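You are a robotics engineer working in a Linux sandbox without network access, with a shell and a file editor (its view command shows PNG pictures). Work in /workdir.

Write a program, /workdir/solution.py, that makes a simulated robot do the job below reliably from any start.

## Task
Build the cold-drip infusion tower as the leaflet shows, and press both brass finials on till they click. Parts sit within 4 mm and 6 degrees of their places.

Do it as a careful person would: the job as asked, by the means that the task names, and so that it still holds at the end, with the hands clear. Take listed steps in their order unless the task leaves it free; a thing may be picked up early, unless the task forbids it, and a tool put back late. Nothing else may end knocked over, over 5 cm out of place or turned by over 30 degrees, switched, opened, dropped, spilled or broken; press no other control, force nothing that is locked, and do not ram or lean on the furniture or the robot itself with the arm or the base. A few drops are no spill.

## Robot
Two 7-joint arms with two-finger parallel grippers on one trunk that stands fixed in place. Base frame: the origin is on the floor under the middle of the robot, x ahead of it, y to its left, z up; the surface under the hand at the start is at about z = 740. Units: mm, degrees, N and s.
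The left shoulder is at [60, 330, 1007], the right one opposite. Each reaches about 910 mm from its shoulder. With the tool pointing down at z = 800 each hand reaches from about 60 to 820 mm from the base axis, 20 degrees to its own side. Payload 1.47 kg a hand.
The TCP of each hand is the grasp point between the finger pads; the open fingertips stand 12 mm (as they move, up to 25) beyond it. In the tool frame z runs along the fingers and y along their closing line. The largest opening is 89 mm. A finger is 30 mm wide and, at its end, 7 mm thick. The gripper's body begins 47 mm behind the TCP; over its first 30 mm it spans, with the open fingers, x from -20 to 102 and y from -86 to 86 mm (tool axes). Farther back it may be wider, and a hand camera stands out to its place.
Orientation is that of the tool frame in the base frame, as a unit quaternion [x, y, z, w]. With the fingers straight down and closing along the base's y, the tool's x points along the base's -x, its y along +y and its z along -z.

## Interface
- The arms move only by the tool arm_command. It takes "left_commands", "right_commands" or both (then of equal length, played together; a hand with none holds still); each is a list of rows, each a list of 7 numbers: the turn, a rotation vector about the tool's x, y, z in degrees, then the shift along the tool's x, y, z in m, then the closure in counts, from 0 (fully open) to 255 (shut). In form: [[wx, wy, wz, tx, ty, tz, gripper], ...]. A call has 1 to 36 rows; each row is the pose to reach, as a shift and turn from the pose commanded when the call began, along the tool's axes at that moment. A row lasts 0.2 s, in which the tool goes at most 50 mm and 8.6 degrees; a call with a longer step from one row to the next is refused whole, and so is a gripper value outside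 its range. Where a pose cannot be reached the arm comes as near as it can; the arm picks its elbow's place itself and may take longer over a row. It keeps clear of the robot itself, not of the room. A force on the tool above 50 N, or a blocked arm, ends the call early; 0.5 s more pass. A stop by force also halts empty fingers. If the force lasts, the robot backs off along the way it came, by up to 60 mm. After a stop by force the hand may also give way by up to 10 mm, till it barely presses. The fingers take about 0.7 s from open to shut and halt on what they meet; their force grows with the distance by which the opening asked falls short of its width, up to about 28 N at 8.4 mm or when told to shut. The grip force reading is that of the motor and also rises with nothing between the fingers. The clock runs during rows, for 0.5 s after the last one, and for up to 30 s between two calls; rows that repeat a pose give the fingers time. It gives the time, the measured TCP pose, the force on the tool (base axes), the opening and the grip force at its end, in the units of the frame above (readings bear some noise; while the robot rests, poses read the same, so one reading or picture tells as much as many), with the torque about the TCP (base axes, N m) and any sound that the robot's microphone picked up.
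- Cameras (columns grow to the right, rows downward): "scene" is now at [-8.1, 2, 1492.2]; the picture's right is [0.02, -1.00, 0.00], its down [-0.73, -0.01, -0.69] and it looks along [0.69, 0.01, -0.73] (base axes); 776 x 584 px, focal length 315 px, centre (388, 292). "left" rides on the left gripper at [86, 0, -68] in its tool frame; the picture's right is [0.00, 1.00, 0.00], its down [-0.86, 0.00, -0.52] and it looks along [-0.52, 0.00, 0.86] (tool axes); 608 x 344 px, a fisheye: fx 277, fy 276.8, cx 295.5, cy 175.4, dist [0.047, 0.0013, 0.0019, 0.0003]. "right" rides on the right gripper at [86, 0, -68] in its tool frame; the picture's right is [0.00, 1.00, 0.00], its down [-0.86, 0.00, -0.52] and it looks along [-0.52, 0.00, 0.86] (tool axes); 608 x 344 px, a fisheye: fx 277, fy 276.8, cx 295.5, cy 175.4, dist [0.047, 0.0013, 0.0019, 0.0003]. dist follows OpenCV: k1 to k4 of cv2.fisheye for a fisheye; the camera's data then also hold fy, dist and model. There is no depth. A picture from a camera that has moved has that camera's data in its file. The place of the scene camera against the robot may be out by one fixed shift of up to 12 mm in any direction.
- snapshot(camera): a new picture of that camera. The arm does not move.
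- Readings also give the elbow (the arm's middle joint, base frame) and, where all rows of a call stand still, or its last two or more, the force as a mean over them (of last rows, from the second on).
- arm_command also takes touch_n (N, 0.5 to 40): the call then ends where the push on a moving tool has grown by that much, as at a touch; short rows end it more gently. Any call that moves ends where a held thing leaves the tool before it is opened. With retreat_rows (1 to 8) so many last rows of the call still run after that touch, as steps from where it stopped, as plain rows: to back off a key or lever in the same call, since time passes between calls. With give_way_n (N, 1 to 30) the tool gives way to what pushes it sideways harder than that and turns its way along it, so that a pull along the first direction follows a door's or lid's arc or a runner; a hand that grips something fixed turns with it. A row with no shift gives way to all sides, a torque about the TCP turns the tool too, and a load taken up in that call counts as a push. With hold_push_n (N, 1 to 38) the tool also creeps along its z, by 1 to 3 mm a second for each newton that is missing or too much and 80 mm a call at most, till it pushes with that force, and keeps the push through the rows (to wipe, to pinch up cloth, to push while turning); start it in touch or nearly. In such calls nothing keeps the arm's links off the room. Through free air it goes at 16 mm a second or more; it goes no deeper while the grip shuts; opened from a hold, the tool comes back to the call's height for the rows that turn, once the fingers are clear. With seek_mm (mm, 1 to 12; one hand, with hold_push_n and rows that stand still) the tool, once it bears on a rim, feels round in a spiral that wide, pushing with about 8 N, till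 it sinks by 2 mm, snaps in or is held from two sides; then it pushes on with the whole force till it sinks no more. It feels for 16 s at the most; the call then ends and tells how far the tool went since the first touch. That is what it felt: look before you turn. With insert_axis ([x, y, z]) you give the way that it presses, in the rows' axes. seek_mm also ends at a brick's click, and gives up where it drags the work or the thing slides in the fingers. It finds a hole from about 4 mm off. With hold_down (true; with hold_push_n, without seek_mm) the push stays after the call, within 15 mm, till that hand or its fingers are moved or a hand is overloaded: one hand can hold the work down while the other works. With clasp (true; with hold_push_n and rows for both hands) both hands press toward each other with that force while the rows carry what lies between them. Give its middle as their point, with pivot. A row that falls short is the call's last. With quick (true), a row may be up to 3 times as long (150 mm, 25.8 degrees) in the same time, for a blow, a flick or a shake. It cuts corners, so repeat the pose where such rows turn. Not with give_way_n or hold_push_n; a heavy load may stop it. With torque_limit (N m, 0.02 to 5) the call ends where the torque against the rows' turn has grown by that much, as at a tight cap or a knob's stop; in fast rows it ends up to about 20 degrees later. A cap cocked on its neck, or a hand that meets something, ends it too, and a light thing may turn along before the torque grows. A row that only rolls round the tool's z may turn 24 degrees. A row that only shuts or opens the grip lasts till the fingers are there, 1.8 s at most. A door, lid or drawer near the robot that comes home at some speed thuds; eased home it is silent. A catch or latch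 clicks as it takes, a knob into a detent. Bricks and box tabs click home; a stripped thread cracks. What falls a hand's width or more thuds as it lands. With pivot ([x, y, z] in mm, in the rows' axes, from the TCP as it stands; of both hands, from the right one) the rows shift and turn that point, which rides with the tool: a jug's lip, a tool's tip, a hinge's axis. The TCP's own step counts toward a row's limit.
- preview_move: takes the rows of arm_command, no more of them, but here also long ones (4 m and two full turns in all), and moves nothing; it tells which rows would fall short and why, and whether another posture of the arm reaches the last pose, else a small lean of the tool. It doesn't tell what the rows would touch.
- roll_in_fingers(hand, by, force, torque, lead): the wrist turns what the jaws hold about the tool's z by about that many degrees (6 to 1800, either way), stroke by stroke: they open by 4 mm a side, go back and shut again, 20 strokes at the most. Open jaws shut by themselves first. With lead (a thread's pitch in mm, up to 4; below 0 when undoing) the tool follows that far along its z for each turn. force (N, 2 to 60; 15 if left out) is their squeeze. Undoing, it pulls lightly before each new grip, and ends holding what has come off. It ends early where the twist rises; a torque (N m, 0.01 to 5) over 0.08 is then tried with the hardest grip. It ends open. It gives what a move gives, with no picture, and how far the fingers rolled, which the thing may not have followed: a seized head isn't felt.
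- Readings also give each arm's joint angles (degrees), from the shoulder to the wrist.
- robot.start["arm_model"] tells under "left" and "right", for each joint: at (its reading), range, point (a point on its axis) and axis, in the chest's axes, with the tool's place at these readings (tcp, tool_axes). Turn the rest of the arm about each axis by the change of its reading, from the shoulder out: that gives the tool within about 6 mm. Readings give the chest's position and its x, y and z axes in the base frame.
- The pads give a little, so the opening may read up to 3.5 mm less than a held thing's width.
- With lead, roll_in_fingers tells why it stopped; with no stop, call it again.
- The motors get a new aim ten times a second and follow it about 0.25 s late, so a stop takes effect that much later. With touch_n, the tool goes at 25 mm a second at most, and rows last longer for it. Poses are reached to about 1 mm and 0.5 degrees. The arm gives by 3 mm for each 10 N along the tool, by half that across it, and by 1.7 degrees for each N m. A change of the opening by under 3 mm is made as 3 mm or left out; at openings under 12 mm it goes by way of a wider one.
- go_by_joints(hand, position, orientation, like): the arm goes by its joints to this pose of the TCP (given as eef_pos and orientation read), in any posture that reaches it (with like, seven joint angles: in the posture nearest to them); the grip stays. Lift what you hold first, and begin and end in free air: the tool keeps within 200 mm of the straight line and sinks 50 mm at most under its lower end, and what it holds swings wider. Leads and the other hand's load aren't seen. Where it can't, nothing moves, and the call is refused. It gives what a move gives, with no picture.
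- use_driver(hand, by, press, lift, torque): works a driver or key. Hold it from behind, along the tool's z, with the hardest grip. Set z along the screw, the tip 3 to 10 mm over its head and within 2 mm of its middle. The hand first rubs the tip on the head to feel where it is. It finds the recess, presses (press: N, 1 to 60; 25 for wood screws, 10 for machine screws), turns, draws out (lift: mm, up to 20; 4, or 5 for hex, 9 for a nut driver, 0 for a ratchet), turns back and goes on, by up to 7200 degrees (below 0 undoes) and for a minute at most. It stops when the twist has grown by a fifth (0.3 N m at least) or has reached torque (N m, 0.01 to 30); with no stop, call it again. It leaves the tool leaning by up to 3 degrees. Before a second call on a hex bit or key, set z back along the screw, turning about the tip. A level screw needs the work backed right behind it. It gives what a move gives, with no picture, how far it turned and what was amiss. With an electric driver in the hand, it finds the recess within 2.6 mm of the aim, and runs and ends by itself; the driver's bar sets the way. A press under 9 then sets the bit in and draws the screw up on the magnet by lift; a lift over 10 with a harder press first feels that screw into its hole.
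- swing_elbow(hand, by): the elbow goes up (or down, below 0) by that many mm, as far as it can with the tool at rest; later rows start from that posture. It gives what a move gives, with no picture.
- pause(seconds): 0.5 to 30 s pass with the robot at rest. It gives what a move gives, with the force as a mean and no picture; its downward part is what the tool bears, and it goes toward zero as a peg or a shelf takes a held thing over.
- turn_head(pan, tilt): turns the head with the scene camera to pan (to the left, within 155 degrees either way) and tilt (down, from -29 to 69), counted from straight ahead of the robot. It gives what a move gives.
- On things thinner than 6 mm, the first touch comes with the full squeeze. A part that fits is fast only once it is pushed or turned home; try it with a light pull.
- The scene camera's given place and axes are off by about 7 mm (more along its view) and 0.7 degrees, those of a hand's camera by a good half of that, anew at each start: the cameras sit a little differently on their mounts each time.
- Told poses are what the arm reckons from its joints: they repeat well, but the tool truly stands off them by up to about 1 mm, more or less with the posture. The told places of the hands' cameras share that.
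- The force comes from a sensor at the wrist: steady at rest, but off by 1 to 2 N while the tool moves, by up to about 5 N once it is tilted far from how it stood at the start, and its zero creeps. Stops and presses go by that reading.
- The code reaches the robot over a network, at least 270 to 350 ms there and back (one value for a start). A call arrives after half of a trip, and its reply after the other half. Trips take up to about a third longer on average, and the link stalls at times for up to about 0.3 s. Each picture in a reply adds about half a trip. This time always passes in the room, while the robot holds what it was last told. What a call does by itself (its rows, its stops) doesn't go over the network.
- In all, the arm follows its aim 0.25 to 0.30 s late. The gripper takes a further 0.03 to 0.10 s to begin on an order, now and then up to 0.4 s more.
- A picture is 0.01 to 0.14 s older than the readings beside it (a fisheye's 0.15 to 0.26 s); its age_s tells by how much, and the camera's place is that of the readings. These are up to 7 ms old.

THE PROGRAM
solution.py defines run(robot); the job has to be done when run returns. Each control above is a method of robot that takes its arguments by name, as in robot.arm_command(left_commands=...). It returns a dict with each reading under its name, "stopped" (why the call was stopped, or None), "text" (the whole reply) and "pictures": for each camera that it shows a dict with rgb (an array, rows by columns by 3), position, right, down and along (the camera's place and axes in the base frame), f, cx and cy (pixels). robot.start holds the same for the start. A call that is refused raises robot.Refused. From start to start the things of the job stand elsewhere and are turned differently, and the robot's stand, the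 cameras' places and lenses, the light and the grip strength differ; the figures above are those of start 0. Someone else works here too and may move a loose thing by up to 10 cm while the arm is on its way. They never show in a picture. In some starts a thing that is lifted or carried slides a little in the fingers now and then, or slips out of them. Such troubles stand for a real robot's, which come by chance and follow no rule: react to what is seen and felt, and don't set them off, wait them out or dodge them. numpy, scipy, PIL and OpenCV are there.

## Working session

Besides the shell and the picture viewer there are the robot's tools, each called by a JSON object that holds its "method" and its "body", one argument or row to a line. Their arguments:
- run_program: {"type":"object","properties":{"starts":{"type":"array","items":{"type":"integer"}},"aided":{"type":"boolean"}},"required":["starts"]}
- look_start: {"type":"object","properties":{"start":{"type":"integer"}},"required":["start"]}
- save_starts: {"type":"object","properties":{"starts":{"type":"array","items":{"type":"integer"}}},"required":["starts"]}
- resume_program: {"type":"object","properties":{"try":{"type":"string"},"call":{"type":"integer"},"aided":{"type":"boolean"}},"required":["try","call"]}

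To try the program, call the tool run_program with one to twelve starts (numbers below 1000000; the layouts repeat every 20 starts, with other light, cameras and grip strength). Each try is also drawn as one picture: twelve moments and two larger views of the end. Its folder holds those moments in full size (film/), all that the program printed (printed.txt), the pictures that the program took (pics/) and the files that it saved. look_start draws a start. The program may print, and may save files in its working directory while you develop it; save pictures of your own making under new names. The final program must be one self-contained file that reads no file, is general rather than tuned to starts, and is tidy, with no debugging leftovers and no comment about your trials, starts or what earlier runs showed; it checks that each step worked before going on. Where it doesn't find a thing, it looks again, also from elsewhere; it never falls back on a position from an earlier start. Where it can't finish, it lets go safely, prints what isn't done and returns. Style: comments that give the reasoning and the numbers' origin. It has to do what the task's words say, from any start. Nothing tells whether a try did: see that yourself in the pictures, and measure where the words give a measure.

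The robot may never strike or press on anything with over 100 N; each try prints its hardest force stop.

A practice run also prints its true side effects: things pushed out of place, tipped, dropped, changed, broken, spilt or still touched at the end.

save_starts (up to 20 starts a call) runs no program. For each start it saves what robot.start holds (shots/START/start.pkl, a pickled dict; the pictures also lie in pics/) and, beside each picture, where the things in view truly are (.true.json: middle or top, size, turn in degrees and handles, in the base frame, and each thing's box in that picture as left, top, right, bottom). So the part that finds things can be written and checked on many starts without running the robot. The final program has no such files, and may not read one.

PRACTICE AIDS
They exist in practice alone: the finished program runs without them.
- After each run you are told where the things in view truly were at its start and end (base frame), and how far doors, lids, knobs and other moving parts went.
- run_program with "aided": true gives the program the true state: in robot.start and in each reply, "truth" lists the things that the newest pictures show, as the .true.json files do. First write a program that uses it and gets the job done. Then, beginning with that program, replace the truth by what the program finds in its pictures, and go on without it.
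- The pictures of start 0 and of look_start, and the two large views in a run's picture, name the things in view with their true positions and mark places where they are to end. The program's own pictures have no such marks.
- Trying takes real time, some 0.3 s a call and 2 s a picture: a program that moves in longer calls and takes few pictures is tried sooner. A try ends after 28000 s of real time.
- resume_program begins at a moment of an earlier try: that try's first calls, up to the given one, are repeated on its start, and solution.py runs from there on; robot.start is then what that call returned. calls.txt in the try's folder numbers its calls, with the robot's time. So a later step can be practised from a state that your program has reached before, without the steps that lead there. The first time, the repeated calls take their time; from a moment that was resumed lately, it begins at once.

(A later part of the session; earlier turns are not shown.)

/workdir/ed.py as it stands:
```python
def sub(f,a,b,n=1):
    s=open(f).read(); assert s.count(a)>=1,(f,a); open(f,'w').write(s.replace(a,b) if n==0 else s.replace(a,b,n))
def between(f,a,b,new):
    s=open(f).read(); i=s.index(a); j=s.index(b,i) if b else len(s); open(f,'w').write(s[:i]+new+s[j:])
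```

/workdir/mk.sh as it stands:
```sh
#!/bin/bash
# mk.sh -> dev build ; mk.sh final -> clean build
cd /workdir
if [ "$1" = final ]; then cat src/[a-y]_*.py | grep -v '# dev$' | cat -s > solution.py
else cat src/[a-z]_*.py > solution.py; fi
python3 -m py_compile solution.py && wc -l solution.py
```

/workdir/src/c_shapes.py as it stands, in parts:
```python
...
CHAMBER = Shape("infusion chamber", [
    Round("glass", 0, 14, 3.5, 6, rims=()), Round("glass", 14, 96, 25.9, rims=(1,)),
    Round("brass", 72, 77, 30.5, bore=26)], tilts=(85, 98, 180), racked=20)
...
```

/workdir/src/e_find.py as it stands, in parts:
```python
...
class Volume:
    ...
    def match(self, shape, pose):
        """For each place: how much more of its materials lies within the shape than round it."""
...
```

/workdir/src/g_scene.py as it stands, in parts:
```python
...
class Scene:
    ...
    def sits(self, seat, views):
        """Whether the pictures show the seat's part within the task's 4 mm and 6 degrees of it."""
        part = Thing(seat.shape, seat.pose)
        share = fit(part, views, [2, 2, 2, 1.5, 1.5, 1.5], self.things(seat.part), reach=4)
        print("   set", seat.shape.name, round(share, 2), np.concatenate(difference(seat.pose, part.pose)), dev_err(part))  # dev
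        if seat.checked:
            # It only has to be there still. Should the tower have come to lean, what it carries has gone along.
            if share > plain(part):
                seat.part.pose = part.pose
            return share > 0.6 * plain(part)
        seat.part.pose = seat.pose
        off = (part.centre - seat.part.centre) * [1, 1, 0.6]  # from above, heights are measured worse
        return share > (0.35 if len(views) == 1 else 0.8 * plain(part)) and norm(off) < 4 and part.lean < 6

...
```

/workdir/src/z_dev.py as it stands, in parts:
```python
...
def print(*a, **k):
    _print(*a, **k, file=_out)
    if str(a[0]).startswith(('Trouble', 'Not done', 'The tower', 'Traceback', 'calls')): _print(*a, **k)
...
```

{"method": "resume_program", "body": {
  "try": "028_start164",
  "call": 115,
  "aided": true
}}

```text
start 164: the program ran to its end; ended at 599 s after 166 calls; force stops 0; side effects: none; picture: runs/029_start164/film.png
truly, at the start (base frame, mm): tower base middle [587.0, 76.0, 753.0], turned -160.0 degrees; long post middle [641.0, 418.0, 832.0], turned -96.0 degrees; short post middle [631.0, 319.0, 801.0], turned -96.0 degrees; ring shelf middle [397.0, 242.0, 746.0], turned -80.0 degrees; long post middle [636.0, 368.0, 832.0], turned -96.0 degrees; short post middle [626.0, 269.0, 801.0], turned -96.0 degrees; ring shelf middle [507.0, 300.0, 746.0], turned -92.0 degrees; infusion chamber middle [614.0, -153.0, 808.0], turned -90.0 degrees; steel filter middle [397.0, -282.0, 783.0], turned 39.0 degrees; drip reservoir middle [812.0, -166.0, 784.0], turned 35.0 degrees; wooden lid middle [478.0, -125.0, 753.0], turned -130.0 degrees; catch flask middle [479.0, -258.0, 773.0], turned -180.0 degrees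; brass finial middle [338.0, -31.0, 751.0], turned 74.0 degrees; brass finial middle [400.0, -169.0, 751.0], turned 179.0 degrees; post holder middle [634.0, 344.0, 753.0], turned -96.0 degrees; glassware holder middle [614.0, -198.0, 757.0], turned -90.0 degrees
truly, at the end (base frame, mm): tower base middle [587.0, 76.0, 753.0], turned -160.0 degrees; long post middle [647.0, 99.0, 832.0], turned 180.0 degrees; short post middle [527.0, 54.0, 947.0], turned -120.0 degrees; ring shelf middle [587.0, 76.0, 978.0], turned -160.0 degrees; long post middle [527.0, 54.0, 833.0], turned -120.0 degrees; short post middle [647.0, 99.0, 947.0], turned -44.0 degrees; ring shelf middle [587.0, 76.0, 894.0], turned -160.0 degrees; infusion chamber middle [587.0, 76.0, 876.0], turned -85.0 degrees; steel filter middle [587.0, 76.0, 889.0], turned 60.0 degrees; drip reservoir middle [587.0, 76.0, 981.0], turned 56.0 degrees; wooden lid middle [587.0, 76.0, 1032.0], turned -109.0 degrees; catch flask middle [586.0, 77.0, 790.0], turned -175.0 degrees; brass finial middle [647.0, 99.0, 1001.0], turned -10.0 degrees; brass finial middle [527.0, 54.0, 1001.0], turned -159.0 degrees
The tower is built.
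calls 166 cpu 34
```

```bash
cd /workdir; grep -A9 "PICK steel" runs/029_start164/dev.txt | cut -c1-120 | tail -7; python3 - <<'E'
import glob,re,collections,numpy as np
S=collections.defaultdict(list); Vs=collections.defaultdict(list)
for f in sorted(glob.glob('runs/02[3-9]*/dev.txt')):
    on=False
    for l in open(f):
        if l.startswith('  base ['): on=True
        if l.startswith(('PICK','PRESS','PLACE')): on=False
        m=re.match(r'   set ([a-z ]+) ([\d.]+) ',l)
        if m: S[m[1],'survey' if on else 'close','old' if '(old)' in l else 'there'].append(float(m[2]))
        m=re.match(r'   vessel ([a-z ]+) ([\d.]+)',l)
        if m: Vs[m[1]].append(float(m[2]))
for k in sorted(S): print(k,len(S[k]),np.percentile(S[k],[0,5,50,100]).round(2))
for k in sorted(Vs): print('vessel',k,len(Vs[k]),np.percentile(Vs[k],[0,5,50,100]).round(2))
E
```

```text
   grip 13.6 [-0.  -0.2 -0.1  0.8  0.8 -0. ]
   held 0.59 [ 0.6  0.  -0.  -0.3 -0.   0. ] before err[ 0.2 -0.7 -0.1] lean 0.2/1 after err[ 0.5 -0.2 -0.1] lean 0.5/1
PLACE 67.0 0 [ 17.  16.  10.  83.  -2.  81. -13.] call 11
   held 0.75 [ 0.1 -0.1 -0.   0.1  0.4  0.4] before err[ 0.4 -0.3  0.7] lean 0.2/0 after err[ 0.2 -0.6  0.3] lean 0.3/0
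   base 0.65 err[-0.2 -0.2 -0. ] lean 0.0/0 dyaw -0.2
   on infusion chamber 0.7 err[ 0.5 -0.  -0. ] lean 0.5/0
   vessel infusion chamber 0.7
('catch flask', 'close', 'there') 60 [0.41 0.45 0.57 0.65]
('catch flask', 'survey', 'there') 2 [0.44 0.44 0.44 0.45]
('drip reservoir', 'close', 'there') 56 [0.29 0.44 0.57 0.68]
('drip reservoir', 'survey', 'there') 4 [0.19 0.19 0.21 0.22]
('finial', 'close', 'old') 1 [0.3 0.3 0.3 0.3]
('finial', 'close', 'there') 121 [0.34 0.61 0.75 0.89]
('finial', 'survey', 'old') 7 [0.07 0.08 0.15 0.23]
('finial', 'survey', 'there') 56 [0.12 0.14 0.52 0.7 ]
('infusion chamber', 'close', 'there') 60 [0.53 0.56 0.62 0.71]
('infusion chamber', 'survey', 'old') 5 [0.25 0.25 0.26 0.29]
('infusion chamber', 'survey', 'there') 43 [0.25 0.26 0.48 0.58]
('long post', 'close', 'there') 120 [0.63 0.67 0.8  0.88]
('long post', 'survey', 'there') 102 [0.37 0.55 0.75 0.91]
('ring shelf', 'close', 'there') 120 [0.61 0.67 0.73 0.79]
('ring shelf', 'survey', 'there') 83 [0.09 0.19 0.57 0.75]
('short post', 'close', 'there') 121 [0.53 0.58 0.69 0.92]
('short post', 'survey', 'old') 5 [0.08 0.08 0.15 0.17]
('short post', 'survey', 'there') 75 [0.17 0.25 0.61 0.8 ]
('steel filter', 'close', 'old') 1 [0.23 0.23 0.23 0.23]
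('steel filter', 'close', 'there') 60 [0.43 0.47 0.6  0.77]
('steel filter', 'survey', 'old') 5 [0.1  0.1  0.11 0.12]
('wooden lid', 'close', 'there') 55 [0.55 0.58 0.69 0.8 ]
vessel catch flask 34 [0.45 0.5  0.68 0.83]
vessel infusion chamber 48 [0.5  0.57 0.69 0.8 ]
vessel steel filter 31 [0.36 0.4  0.55 0.85]
```

```bash
cd /workdir; grep -H "set infusion chamber 0.[0-3]" runs/02[3-9]*/dev.txt | awk '{print $1,$5,$NF}' | sed 's/runs.//; s/.dev.txt://' | sort | uniq -c | tr '\n' ';'; echo; grep -n "plain(" src/*.py | cut -c1-150
```

```text
      1 023_start76 0.36 1.7/0;      1 023_start76 0.37 0.5/0;      1 023_start76 0.38 1.9/0;      1 023_start77 0.25 0.4/3;      1 023_start77 0.26 2.5/3;      1 023_start77 0.26 3.5/3;      1 023_start77 0.28 3.3/3;      1 023_start78 0.38 1.5/0;      2 028_start164 0.25 (old);      2 028_start164 0.26 (old);      1 028_start164 0.29 (old);
src/e_find.py:155:def plain(thing, view=None):
src/e_find.py:174:            if share < plain(part) or rival.overlaps(best):
src/e_find.py:177:                if value > max(share, 0.8 * plain(part)):
src/e_find.py:179:        if share > plain(part) + 0.1:
src/g_scene.py:157:            if share > 0.8 * plain(part):
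src/g_scene.py:181:            if share > plain(part):
src/g_scene.py:183:            return share > 0.6 * plain(part)
src/g_scene.py:186:        return share > (0.35 if len(views) == 1 else 0.8 * plain(part)) and norm(off) < 4 and part.lean < 6
src/h_job.py:222:        if share < 0.8 * plain(part, view):
src/h_job.py:238:        if touched or share < 0.7 * plain(part, view):
src/h_job.py:391:        if share < 0.6 * plain(finial):
```

```bash
cd /workdir; python3 - <<'E'
from ed import *
sub('src/g_scene.py','''        if seat.checked:
            # It only''','''        if seat.shape is CHAMBER and share < 0.32:
            return False  # the empty ring alone shows over a quarter of its edges
        if seat.checked:
            # It only''')
E
./mk.sh
```

```text
1943 solution.py
```

{"method": "run_program", "body": {
  "starts": [180,181,182,183,184,186,187,189,193,194,197,198],
  "aided": true
}}

```text
start 180: the program ran to its end; ended at 648 s after 320 calls; force stops 0; side effects: none; picture: runs/030_start180/film.png
truly, at the start (base frame, mm): tower base middle [564.0, -40.0, 753.0], turned -88.0 degrees; long post middle [679.0, 236.0, 832.0], turned -83.0 degrees; short post middle [690.0, 136.0, 801.0], turned -83.0 degrees; ring shelf middle [425.0, 235.0, 746.0], turned -80.0 degrees; long post middle [684.0, 186.0, 832.0], turned -83.0 degrees; short post middle [696.0, 87.0, 801.0], turned -83.0 degrees; ring shelf middle [568.0, 363.0, 746.0], turned -77.0 degrees; infusion chamber middle [685.0, -230.0, 808.0], turned -91.0 degrees; steel filter middle [581.0, -188.0, 783.0], turned -160.0 degrees; drip reservoir middle [706.0, -7.0, 784.0], turned -15.0 degrees; wooden lid middle [560.0, -276.0, 753.0], turned 81.0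 degrees; catch flask middle [453.0, -246.0, 773.0], turned -146.0 degrees; brass finial middle [406.0, -27.0, 751.0], turned -162.0 degrees; brass finial middle [559.0, 136.0, 751.0], turned 170.0 degrees; glassware holder middle [684.0, -275.0, 757.0], turned -91.0 degrees; post holder middle [687.0, 161.0, 753.0], turned -83.0 degrees
truly, at the end (base frame, mm): tower base middle [564.0, -40.0, 753.0], turned -88.0 degrees; long post middle [566.0, -104.0, 832.0], turned -112.0 degrees; short post middle [562.0, 24.0, 947.0], turned -21.0 degrees; ring shelf middle [564.0, -40.0, 894.0], turned -88.0 degrees; long post middle [562.0, 24.0, 832.0], turned -80.0 degrees; short post middle [566.0, -104.0, 947.0], turned -63.0 degrees; ring shelf middle [564.0, -40.0, 978.0], turned -88.0 degrees; infusion chamber middle [564.0, -39.0, 876.0], turned -74.0 degrees; steel filter middle [564.0, -39.0, 889.0], turned -173.0 degrees; drip reservoir middle [564.0, -40.0, 981.0], turned 32.0 degrees; wooden lid middle [564.0, -40.0, 1032.0], turned 97.0 degrees; catch flask middle [564.0, -39.0, 790.0], turned -130.0 degrees; brass finial middle [566.0, -104.0, 1001.0], turned -163.0 degrees; brass finial middle [562.0, 24.0, 1001.0], turned -29.0 degrees
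Trouble: the wooden lid does not seem to sit in its place.
The tower is built.
calls 320 cpu 101

start 181: the program ran to its end; ended at 679 s after 303 calls; force stops 0; side effects: none; picture: runs/030_start181/film.png
truly, at the start (base frame, mm): tower base middle [577.0, -6.0, 753.0], turned -85.0 degrees; long post middle [678.0, 357.0, 832.0], turned -91.0 degrees; short post middle [676.0, 257.0, 801.0], turned -91.0 degrees; ring shelf middle [420.0, 287.0, 746.0], turned 93.0 degrees; long post middle [677.0, 307.0, 832.0], turned -91.0 degrees; short post middle [675.0, 207.0, 801.0], turned -91.0 degrees; ring shelf middle [559.0, 216.0, 746.0], turned -96.0 degrees; infusion chamber middle [653.0, -179.0, 808.0], turned -128.0 degrees; steel filter middle [374.0, 117.0, 783.0], turned -6.0 degrees; drip reservoir middle [778.0, -306.0, 785.0], turned -159.0 degrees; wooden lid middle [427.0, -2.0, 753.0], turned -67.0 degrees; catch flask middle [441.0, -284.0, 773.0], turned 145.0 degrees; brass finial middle [443.0, 110.0, 751.0], turned 0.0 degrees; brass finial middle [682.0, 36.0, 751.0], turned 19.0 degrees; glassware holder middle [626.0, -215.0, 757.0], turned -128.0 degrees; anise extract bottle middle [458.0, -500.0, 784.0], turned -96.0 degrees
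truly, at the end (base frame, mm): tower base middle [577.0, -6.0, 753.0], turned -85.0 degrees; long post middle [582.0, -70.0, 832.0], turned -131.0 degrees; short post middle [583.0, -70.0, 947.0], turned -115.0 degrees; ring shelf middle [577.0, -6.0, 978.0], turned 95.0 degrees; long post middle [571.0, 57.0, 832.0], turned -41.0 degrees; short post middle [571.0, 57.0, 947.0], turned -41.0 degrees; ring shelf middle [577.0, -6.0, 894.0], turned -85.0 degrees; infusion chamber middle [577.0, -6.0, 876.0], turned -111.0 degrees; steel filter middle [577.0, -6.0, 889.0], turned -32.0 degrees; drip reservoir middle [577.0, -7.0, 981.0], turned -124.0 degrees; wooden lid middle [578.0, -6.0, 1032.0], turned -61.0 degrees; catch flask middle [577.0, -7.0, 790.0], turned 150.0 degrees; brass finial middle [571.0, 57.0, 1001.0], turned -24.0 degrees; brass finial middle [583.0, -70.0, 1001.0], turned 125.0 degrees
The tower is built.
calls 303 cpu 122

start 182: the program ran to its end; ended at 580 s after 284 calls; force stops 0; side effects: none; picture: runs/030_start182/film.png
truly, at the start (base frame, mm): tower base middle [502.0, -28.0, 753.0], turned 99.0 degrees; long post middle [629.0, 336.0, 832.0], turned -98.0 degrees; short post middle [614.0, 237.0, 801.0], turned -98.0 degrees; ring shelf middle [359.0, 211.0, 746.0], turned -89.0 degrees; long post middle [621.0, 287.0, 832.0], turned -98.0 degrees; short post middle [607.0, 188.0, 801.0], turned -98.0 degrees; ring shelf middle [518.0, 181.0, 746.0], turned -90.0 degrees; infusion chamber middle [618.0, -240.0, 808.0], turned -90.0 degrees; steel filter middle [510.0, -259.0, 783.0], turned 5.0 degrees; drip reservoir middle [728.0, -337.0, 784.0], turned -14.0 degrees; wooden lid middle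 [478.0, -350.0, 753.0], turned 136.0 degrees; catch flask middle [430.0, -226.0, 773.0], turned 84.0 degrees; brass finial middle [375.0, -303.0, 751.0], turned 157.0 degrees; brass finial middle [390.0, 61.0, 751.0], turned -39.0 degrees; glassware holder middle [618.0, -285.0, 757.0], turned -90.0 degrees; post holder middle [618.0, 262.0, 753.0], turned -98.0 degrees
truly, at the end (base frame, mm): tower base middle [502.0, -28.0, 753.0], turned 99.0 degrees; long post middle [492.0, 35.0, 832.0], turned 165.0 degrees; short post middle [513.0, -90.0, 947.0], turned -134.0 degrees; ring shelf middle [503.0, -28.0, 894.0], turned -81.0 degrees; long post middle [513.0, -91.0, 832.0], turned -150.0 degrees; short post middle [492.0, 35.0, 947.0], turned -60.0 degrees; ring shelf middle [503.0, -28.0, 978.0], turned -81.0 degrees; infusion chamber middle [503.0, -28.0, 876.0], turned -65.0 degrees; steel filter middle [503.0, -28.0, 889.0], turned 13.0 degrees; drip reservoir middle [503.0, -28.0, 981.0], turned 41.0 degrees; wooden lid middle [503.0, -28.0, 1032.0], turned 175.0 degrees; catch flask middle [503.0, -28.0, 790.0], turned 63.0 degrees; brass finial middle [513.0, -90.0, 1001.0], turned 103.0 degrees; brass finial middle [492.0, 35.0, 1001.0], turned -42.0 degrees
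The tower is built.
calls 284 cpu 92

start 183: the program ran to its end; ended at 842 s after 389 calls; force stops 0; side effects: none; picture: runs/030_start183/film.png
truly, at the start (base frame, mm): tower base middle [557.0, 48.0, 753.0], turned 179.0 degrees; long post middle [688.0, 309.0, 832.0], turned -98.0 degrees; short post middle [674.0, 210.0, 801.0], turned -98.0 degrees; ring shelf middle [429.0, 329.0, 746.0], turned -93.0 degrees; long post middle [681.0, 259.0, 832.0], turned -98.0 degrees; short post middle [666.0, 160.0, 801.0], turned -98.0 degrees; ring shelf middle [621.0, 447.0, 746.0], turned -55.0 degrees; infusion chamber middle [608.0, -133.0, 808.0], turned -86.0 degrees; steel filter middle [701.0, 66.0, 783.0], turned 77.0 degrees; drip reservoir middle [855.0, -89.0, 784.0], turned -127.0 degrees; wooden lid middle [417.0, -221.0, 753.0], turned 116.0 degrees; catch flask middle [482.0, -119.0, 773.0], turned 161.0 degrees; brass finial middle [401.0, 102.0, 751.0], turned -77.0 degrees; brass finial middle [395.0, -64.0, 751.0], turned -10.0 degrees; glassware holder middle [611.0, -177.0, 757.0], turned -86.0 degrees; anise extract bottle middle [458.0, -400.0, 784.0], turned -96.0 degrees
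truly, at the end (base frame, mm): tower base middle [557.0, 48.0, 753.0], turned 179.0 degrees; long post middle [621.0, 47.0, 832.0], turned 170.0 degrees; short post middle [493.0, 49.0, 947.0], turned -114.0 degrees; ring shelf middle [557.0, 48.0, 978.0], turned 179.0 degrees; long post middle [493.0, 49.0, 832.0], turned -106.0 degrees; short post middle [621.0, 47.0, 947.0], turned -54.0 degrees; ring shelf middle [557.0, 48.0, 894.0], turned 179.0 degrees; infusion chamber middle [557.0, 49.0, 876.0], turned -72.0 degrees; steel filter middle [557.0, 48.0, 889.0], turned 76.0 degrees; drip reservoir middle [556.0, 48.0, 981.0], turned -172.0 degrees; wooden lid middle [556.0, 49.0, 1032.0], turned 145.0 degrees; catch flask middle [556.0, 48.0, 790.0], turned -157.0 degrees; brass finial middle [621.0, 47.0, 1001.0], turned -18.0 degrees; brass finial middle [493.0, 49.0, 1001.0], turned 145.0 degrees
Trouble: the left arm was stopped in row 6 (left hand): the held thing left the tool; the commanded pose is now the measured one.
Trouble: the infusion chamber has slipped out of the fingers.
The tower is built.
calls 389 cpu 171

start 184: the program ran to its end; ended at 653 s after 302 calls; force stops 0; side effects: none; picture: runs/030_start184/film.png
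truly, at the start (base frame, mm): tower base middle [587.0, 76.0, 753.0], turned -160.0 degrees; long post middle [641.0, 418.0, 832.0], turned -96.0 degrees; short post middle [631.0, 319.0, 801.0], turned -96.0 degrees; ring shelf middle [397.0, 242.0, 746.0], turned -80.0 degrees; long post middle [636.0, 368.0, 832.0], turned -96.0 degrees; short post middle [626.0, 269.0, 801.0], turned -96.0 degrees; ring shelf middle [507.0, 300.0, 746.0], turned -92.0 degrees; infusion chamber middle [614.0, -153.0, 808.0], turned -90.0 degrees; steel filter middle [397.0, -282.0, 783.0], turned 39.0 degrees; drip reservoir middle [812.0, -166.0, 784.0], turned 35.0 degrees; wooden lid middle [478.0, -125.0, 753.0], turned -130.0 degrees; catch flask middle [479.0, -258.0, 773.0], turned -180.0 degrees; brass finial middle [338.0, -31.0, 751.0], turned 74.0 degrees; brass finial middle [400.0, -169.0, 751.0], turned 179.0 degrees; glassware holder middle [614.0, -198.0, 757.0], turned -90.0 degrees; post holder middle [634.0, 344.0, 753.0], turned -96.0 degrees
truly, at the end (base frame, mm): tower base middle [587.0, 76.0, 753.0], turned -160.0 degrees; long post middle [647.0, 98.0, 832.0], turned 171.0 degrees; short post middle [527.0, 54.0, 947.0], turned -119.0 degrees; ring shelf middle [587.0, 76.0, 978.0], turned -159.0 degrees; long post middle [527.0, 54.0, 833.0], turned -133.0 degrees; short post middle [646.0, 98.0, 947.0], turned -44.0 degrees; ring shelf middle [587.0, 76.0, 894.0], turned -160.0 degrees; infusion chamber middle [587.0, 76.0, 876.0], turned -71.0 degrees; steel filter middle [587.0, 75.0, 889.0], turned 74.0 degrees; drip reservoir middle [587.0, 75.0, 981.0], turned 55.0 degrees; wooden lid middle [587.0, 75.0, 1032.0], turned -109.0 degrees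; catch flask middle [586.0, 77.0, 790.0], turned -164.0 degrees; brass finial middle [646.0, 98.0, 1001.0], turned -5.0 degrees; brass finial middle [527.0, 54.0, 1001.0], turned -155.0 degrees
The tower is built.
calls 302 cpu 101

start 186: the program ran to its end; ended at 620 s after 308 calls; force stops 0; side effects: none; picture: runs/030_start186/film.png
truly, at the start (base frame, mm): tower base middle [594.0, 10.0, 753.0], turned -92.0 degrees; long post middle [748.0, 384.0, 832.0], turned -90.0 degrees; short post middle [748.0, 284.0, 801.0], turned -90.0 degrees; ring shelf middle [483.0, 368.0, 746.0], turned 117.0 degrees; long post middle [748.0, 334.0, 832.0], turned -90.0 degrees; short post middle [748.0, 234.0, 801.0], turned -90.0 degrees; ring shelf middle [661.0, 276.0, 746.0], turned 89.0 degrees; infusion chamber middle [695.0, -197.0, 808.0], turned -80.0 degrees; steel filter middle [538.0, 185.0, 783.0], turned -160.0 degrees; drip reservoir middle [769.0, 75.0, 784.0], turned -50.0 degrees; wooden lid middle [485.0, -307.0, 753.0], turned 42.0 degrees; catch flask middle [507.0, -182.0, 773.0], turned 178.0 degrees; brass finial middle [461.0, -99.0, 751.0], turned 97.0 degrees; brass finial middle [608.0, -134.0, 751.0], turned 46.0 degrees; glassware holder middle [702.0, -242.0, 757.0], turned -80.0 degrees
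truly, at the end (base frame, mm): tower base middle [594.0, 10.0, 753.0], turned -92.0 degrees; long post middle [596.0, 74.0, 832.0], turned -62.0 degrees; short post middle [596.0, 73.0, 947.0], turned -47.0 degrees; ring shelf middle [594.0, 10.0, 894.0], turned 88.0 degrees; long post middle [592.0, -54.0, 832.0], turned -152.0 degrees; short post middle [592.0, -54.0, 947.0], turned -122.0 degrees; ring shelf middle [594.0, 10.0, 978.0], turned 88.0 degrees; infusion chamber middle [594.0, 11.0, 876.0], turned -68.0 degrees; steel filter middle [594.0, 11.0, 889.0], turned -173.0 degrees; drip reservoir middle [594.0, 10.0, 981.0], turned -21.0 degrees; wooden lid middle [595.0, 10.0, 1032.0], turned 10.0 degrees; catch flask middle [594.0, 10.0, 790.0], turned -155.0 degrees; brass finial middle [592.0, -54.0, 1001.0], turned 134.0 degrees; brass finial middle [596.0, 73.0, 1001.0], turned 54.0 degrees
The tower is built.
calls 308 cpu 85

start 187: the program ran to its end; ended at 578 s after 281 calls; force stops 0; side effects: none; picture: runs/030_start187/film.png
truly, at the start (base frame, mm): tower base middle [688.0, -40.0, 753.0], turned -5.0 degrees; long post middle [763.0, 233.0, 832.0], turned -102.0 degrees; short post middle [743.0, 135.0, 801.0], turned -102.0 degrees; ring shelf middle [549.0, 130.0, 746.0], turned 95.0 degrees; long post middle [753.0, 184.0, 832.0], turned -102.0 degrees; short post middle [733.0, 86.0, 801.0], turned -102.0 degrees; ring shelf middle [573.0, 356.0, 746.0], turned 70.0 degrees; infusion chamber middle [701.0, -298.0, 808.0], turned -96.0 degrees; steel filter middle [462.0, -11.0, 783.0], turned 2.0 degrees; drip reservoir middle [807.0, -402.0, 785.0], turned -69.0 degrees; wooden lid middle [533.0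, -374.0, 753.0], turned 62.0 degrees; catch flask middle [533.0, -268.0, 773.0], turned 159.0 degrees; brass finial middle [686.0, -179.0, 751.0], turned -100.0 degrees; brass finial middle [476.0, -134.0, 751.0], turned -90.0 degrees; post holder middle [748.0, 159.0, 753.0], turned -102.0 degrees
truly, at the end (base frame, mm): tower base middle [688.0, -40.0, 753.0], turned -5.0 degrees; short post middle [625.0, -35.0, 947.0], turned -62.0 degrees; ring shelf middle [688.0, -41.0, 894.0], turned -5.0 degrees; long post middle [624.0, -35.0, 832.0], turned -62.0 degrees; short post middle [751.0, -46.0, 947.0], turned -77.0 degrees; ring shelf middle [688.0, -41.0, 978.0], turned -5.0 degrees; infusion chamber middle [688.0, -42.0, 876.0], turned -72.0 degrees; steel filter middle [689.0, -42.0, 889.0], turned -4.0 degrees; drip reservoir middle [688.0, -41.0, 981.0], turned -44.0 degrees; wooden lid middle [688.0, -41.0, 1032.0], turned -168.0 degrees; catch flask middle [688.0, -40.0, 790.0], turned 154.0 degrees; brass finial middle [625.0, -35.0, 1001.0], turned 130.0 degrees
The tower is built.
calls 281 cpu 81

start 189: the program ran to its end; ended at 591 s after 277 calls; force stops 0; side effects: none; picture: runs/030_start189/film.png
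truly, at the start (base frame, mm): tower base middle [487.0, -15.0, 753.0], turned 147.0 degrees; long post middle [601.0, 280.0, 832.0], turned -96.0 degrees; short post middle [591.0, 180.0, 801.0], turned -96.0 degrees; ring shelf middle [406.0, 205.0, 746.0], turned -42.0 degrees; long post middle [596.0, 230.0, 832.0], turned -96.0 degrees; short post middle [585.0, 130.0, 801.0], turned -96.0 degrees; ring shelf middle [394.0, 402.0, 746.0], turned 155.0 degrees; infusion chamber middle [600.0, -232.0, 808.0], turned -100.0 degrees; steel filter middle [383.0, -319.0, 783.0], turned 91.0 degrees; drip reservoir middle [708.0, -304.0, 784.0], turned 27.0 degrees; wooden lid middle [460.0, -220.0, 753.0], turned -18.0 degrees; catch flask middle [459.0, -444.0, 773.0], turned -115.0 degrees; brass finial middle [296.0, 2.0, 751.0], turned -131.0 degrees; brass finial middle [288.0, -173.0, 751.0], turned 51.0 degrees; glassware holder middle [592.0, -276.0, 757.0], turned -100.0 degrees; post holder middle [593.0, 205.0, 753.0], turned -96.0 degrees
truly, at the end (base frame, mm): tower base middle [487.0, -15.0, 753.0], turned 147.0 degrees; long post middle [541.0, -50.0, 833.0], turned -144.0 degrees; short post middle [433.0, 19.0, 948.0], turned -54.0 degrees; ring shelf middle [487.0, -15.0, 894.0], turned -33.0 degrees; long post middle [433.0, 19.0, 833.0], turned -54.0 degrees; short post middle [540.0, -49.0, 947.0], turned -113.0 degrees; ring shelf middle [487.0, -15.0, 978.0], turned 148.0 degrees; infusion chamber middle [486.0, -15.0, 876.0], turned -73.0 degrees; steel filter middle [487.0, -15.0, 889.0], turned 133.0 degrees; drip reservoir middle [486.0, -15.0, 981.0], turned 39.0 degrees; wooden lid middle [487.0, -14.0, 1032.0], turned 10.0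 degrees; catch flask middle [487.0, -15.0, 790.0], turned -13.0 degrees; brass finial middle [540.0, -49.0, 1001.0], turned -153.0 degrees; brass finial middle [433.0, 19.0, 1001.0], turned -33.0 degrees
The tower is built.
calls 277 cpu 85

start 193: the program ran to its end; ended at 835 s after 366 calls; force stops 0; side effects: none; picture: runs/030_start193/film.png
truly, at the start (base frame, mm): tower base middle [618.0, 10.0, 753.0], turned -90.0 degrees; long post middle [748.0, 381.0, 832.0], turned -83.0 degrees; short post middle [760.0, 282.0, 801.0], turned -83.0 degrees; ring shelf middle [474.0, 225.0, 746.0], turned -112.0 degrees; long post middle [754.0, 332.0, 832.0], turned -83.0 degrees; short post middle [766.0, 232.0, 801.0], turned -83.0 degrees; ring shelf middle [625.0, 260.0, 746.0], turned 70.0 degrees; infusion chamber middle [728.0, -221.0, 808.0], turned -78.0 degrees; steel filter middle [581.0, -140.0, 783.0], turned -84.0 degrees; drip reservoir middle [760.0, 14.0, 784.0], turned 63.0 degrees; wooden lid middle [485.0, -347.0, 753.0], turned 155.0 degrees; catch flask middle [477.0, -240.0, 773.0], turned 53.0 degrees; brass finial middle [513.0, -106.0, 751.0], turned -130.0 degrees; brass finial middle [713.0, -102.0, 751.0], turned 59.0 degrees; post holder middle [757.0, 307.0, 753.0], turned -83.0 degrees
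truly, at the end (base frame, mm): tower base middle [618.0, 10.0, 753.0], turned -90.0 degrees; long post middle [618.0, -54.0, 832.0], turned -127.0 degrees; short post middle [618.0, 75.0, 947.0], turned -52.0 degrees; ring shelf middle [618.0, 11.0, 894.0], turned -90.0 degrees; long post middle [618.0, 74.0, 832.0], turned -53.0 degrees; short post middle [618.0, -53.0, 947.0], turned -158.0 degrees; ring shelf middle [618.0, 11.0, 978.0], turned 90.0 degrees; infusion chamber middle [618.0, 11.0, 876.0], turned -63.0 degrees; steel filter middle [619.0, 12.0, 889.0], turned -10.0 degrees; drip reservoir middle [619.0, 11.0, 981.0], turned 93.0 degrees; wooden lid middle [619.0, 11.0, 1032.0], turned -101.0 degrees; catch flask middle [619.0, 10.0, 790.0], turned 37.0 degrees; brass finial middle [618.0, -53.0, 1001.0], turned 179.0 degrees; brass finial middle [618.0, 75.0, 1001.0], turned 60.0 degrees
Trouble: no grasp brings the drip reservoir to its place.
Trouble: no drip reservoir is to be seen.
The tower is built.
calls 366 cpu 620

start 194: the program ran to its end; ended at 746 s after 344 calls; force stops 0; side effects: none; picture: runs/030_start194/film.png
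truly, at the start (base frame, mm): tower base middle [528.0, 6.0, 753.0], turned -74.0 degrees; long post middle [691.0, 292.0, 832.0], turned -91.0 degrees; short post middle [689.0, 192.0, 801.0], turned -91.0 degrees; ring shelf middle [417.0, 250.0, 746.0], turned -151.0 degrees; long post middle [690.0, 242.0, 832.0], turned -91.0 degrees; short post middle [688.0, 142.0, 801.0], turned -91.0 degrees; ring shelf middle [576.0, 264.0, 746.0], turned -89.0 degrees; infusion chamber middle [707.0, -159.0, 808.0], turned -106.0 degrees; steel filter middle [604.0, -384.0, 783.0], turned -73.0 degrees; drip reservoir middle [488.0, -175.0, 784.0], turned -54.0 degrees; wooden lid middle [402.0, -273.0, 753.0], turned 115.0 degrees; catch flask middle [484.0, -416.0, 773.0], turned -110.0 degrees; brass finial middle [406.0, -131.0, 751.0], turned -108.0 degrees; brass finial middle [573.0, -251.0, 751.0], turned 3.0 degrees; post holder middle [689.0, 217.0, 753.0], turned -91.0 degrees
truly, at the end (base frame, mm): tower base middle [528.0, 6.0, 753.0], turned -74.0 degrees; long post middle [545.0, -56.0, 832.0], turned -135.0 degrees; short post middle [511.0, 67.0, 947.0], turned -46.0 degrees; ring shelf middle [528.0, 6.0, 978.0], turned 106.0 degrees; long post middle [510.0, 67.0, 832.0], turned -45.0 degrees; short post middle [545.0, -56.0, 947.0], turned 179.0 degrees; ring shelf middle [528.0, 6.0, 894.0], turned -74.0 degrees; infusion chamber middle [529.0, 6.0, 876.0], turned -76.0 degrees; steel filter middle [529.0, 6.0, 889.0], turned -43.0 degrees; drip reservoir middle [529.0, 6.0, 981.0], turned -84.0 degrees; wooden lid middle [528.0, 6.0, 1032.0], turned 145.0 degrees; catch flask middle [528.0, 5.0, 790.0], turned -79.0 degrees; brass finial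 middle [511.0, 67.0, 1001.0], turned 76.0 degrees; brass finial middle [545.0, -56.0, 1001.0], turned -149.0 degrees
Trouble: the drip reservoir is not where it was seen.
The tower is built.
calls 344 cpu 215

start 197: the program ran to its end; ended at 801 s after 358 calls; force stops 0; side effects: none; picture: runs/030_start197/film.png
truly, at the start (base frame, mm): tower base middle [688.0, -56.0, 753.0], turned -56.0 degrees; long post middle [760.0, 251.0, 832.0], turned -96.0 degrees; short post middle [750.0, 151.0, 801.0], turned -96.0 degrees; ring shelf middle [445.0, 207.0, 746.0], turned -90.0 degrees; long post middle [755.0, 201.0, 832.0], turned -96.0 degrees; short post middle [745.0, 102.0, 801.0], turned -96.0 degrees; ring shelf middle [607.0, 168.0, 746.0], turned 42.0 degrees; infusion chamber middle [735.0, -277.0, 808.0], turned -83.0 degrees; steel filter middle [458.0, 32.0, 783.0], turned -51.0 degrees; drip reservoir middle [517.0, -68.0, 785.0], turned -115.0 degrees; wooden lid middle [558.0, -431.0, 753.0], turned -72.0 degrees; catch flask middle [527.0, -311.0, 773.0], turned -135.0 degrees; brass finial middle [445.0, 95.0, 751.0], turned -38.0 degrees; brass finial middle [456.0, -309.0, 751.0], turned 176.0 degrees
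truly, at the end (base frame, mm): tower base middle [688.0, -56.0, 753.0], turned -56.0 degrees; long post middle [653.0, -3.0, 832.0], turned -77.0 degrees; short post middle [653.0, -3.0, 947.0], turned -46.0 degrees; ring shelf middle [688.0, -56.0, 894.0], turned -56.0 degrees; long post middle [724.0, -109.0, 832.0], turned -61.0 degrees; short post middle [724.0, -109.0, 947.0], turned -62.0 degrees; ring shelf middle [689.0, -56.0, 978.0], turned -56.0 degrees; infusion chamber middle [688.0, -56.0, 876.0], turned -79.0 degrees; steel filter middle [688.0, -55.0, 889.0], turned -63.0 degrees; drip reservoir middle [689.0, -56.0, 981.0], turned -66.0 degrees; wooden lid middle [689.0, -56.0, 1032.0], turned -99.0 degrees; catch flask middle [689.0, -56.0, 790.0], turned -101.0 degrees; brass finial middle [724.0, -109.0, 1001.0], turned 110.0 degrees; brass finial middle [653.0, -3.0, 1001.0], turned 69.0 degrees
Trouble: no grasp brings the finial to its place.
The tower is built.
calls 358 cpu 265

start 198: the program ran to its end; ended at 634 s after 300 calls; force stops 0; side effects: none; picture: runs/030_start198/film.png
truly, at the start (base frame, mm): tower base middle [562.0, -112.0, 753.0], turned 175.0 degrees; long post middle [707.0, 305.0, 832.0], turned -90.0 degrees; short post middle [708.0, 205.0, 801.0], turned -90.0 degrees; ring shelf middle [476.0, 113.0, 746.0], turned -30.0 degrees; long post middle [707.0, 255.0, 832.0], turned -90.0 degrees; short post middle [708.0, 155.0, 801.0], turned -90.0 degrees; ring shelf middle [600.0, 320.0, 746.0], turned 77.0 degrees; infusion chamber middle [685.0, -238.0, 808.0], turned -92.0 degrees; steel filter middle [708.0, 49.0, 783.0], turned -75.0 degrees; drip reservoir middle [615.0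, -412.0, 784.0], turned 170.0 degrees; wooden lid middle [566.0, -263.0, 753.0], turned 119.0 degrees; catch flask middle [440.0, -425.0, 773.0], turned -13.0 degrees; brass finial middle [478.0, -236.0, 751.0], turned -33.0 degrees; brass finial middle [703.0, -146.0, 751.0], turned 55.0 degrees; anise extract bottle middle [458.0, -550.0, 784.0], turned -96.0 degrees; post holder middle [708.0, 230.0, 753.0], turned -90.0 degrees
truly, at the end (base frame, mm): tower base middle [562.0, -112.0, 753.0], turned 175.0 degrees; long post middle [626.0, -118.0, 832.0], turned -124.0 degrees; short post middle [626.0, -118.0, 947.0], turned -154.0 degrees; ring shelf middle [563.0, -112.0, 894.0], turned -5.0 degrees; long post middle [499.0, -107.0, 833.0], turned -65.0 degrees; short post middle [499.0, -107.0, 947.0], turned -79.0 degrees; ring shelf middle [562.0, -112.0, 978.0], turned -5.0 degrees; infusion chamber middle [563.0, -112.0, 876.0], turned -81.0 degrees; steel filter middle [563.0, -112.0, 889.0], turned -93.0 degrees; drip reservoir middle [563.0, -112.0, 981.0], turned -166.0 degrees; wooden lid middle [563.0, -112.0, 1032.0], turned 129.0 degrees; catch flask middle [563.0, -113.0, 790.0], turned 26.0 degrees; brass finial middle [499.0, -107.0, 1001.0], turned 25.0 degrees; brass finial middle [626.0, -118.0, 1001.0], turned -170.0 degrees
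The tower is built.
calls 300 cpu 101
```

```bash
cd /workdir && ls && cat mk.sh && wc -l src/*.py
```

```text
__pycache__
ck.py
cl.py
dev.py
drift.py
ed.py
ex1.py
ex2.py
ex3.py
ex4.py
ex5.py
ex6.py
ex7.py
ex8.py
exp0.py
exp1.py
geo.py
held.py
kin0.py
lib0.py
mk.sh
moves.py
o1.txt
o2.txt
old
p1.py
p2.py
p3.py
p4.py
p5.py
p6.py
pics
prof.py
resume.txt
runs
shots
slides.py
solution.py
src
start0
t1.py
t10.py
t11.py
t12.py
t13.py
t14.py
t15.py
t16.py
t17.py
t18.py
t19.py
t2.py
t20.py
t21.py
t22.py
t23.py
t24.py
t25.py
t26.py
t27.py
t28.py
t29.py
t3.py
t30.py
t31.py
t32.py
t33.py
t34.py
t35.py
t36.py
t37.py
t38.py
t39.py
t4.py
t40.py
t41.py
t42.py
t43.py
t44.py
t45.py
t46.py
t47.py
t48.py
t49.py
t5.py
t50.py
t51.py
t52.py
t53.py
t54.py
t55.py
t56.py
t57.py
t58.py
t59.py
t6.py
t60.py
t61.py
t7.py
t8.py
t9.py
tools_truth.py
und.py
v
#!/bin/bash
# mk.sh -> dev build ; mk.sh final -> clean build
cd /workdir
if [ "$1" = final ]; then cat src/[a-y]_*.py | grep -v '# dev$' | cat -s > solution.py
else cat src/[a-z]_*.py > solution.py; fi
python3 -m py_compile solution.py && wc -l solution.py
    83 src/a_base.py
   183 src/b_arm.py
   224 src/c_shapes.py
   184 src/d_view.py
   270 src/e_find.py
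   190 src/f_plan.py
   248 src/g_scene.py
   485 src/h_job.py
    76 src/z_dev.py
  1943 total
```

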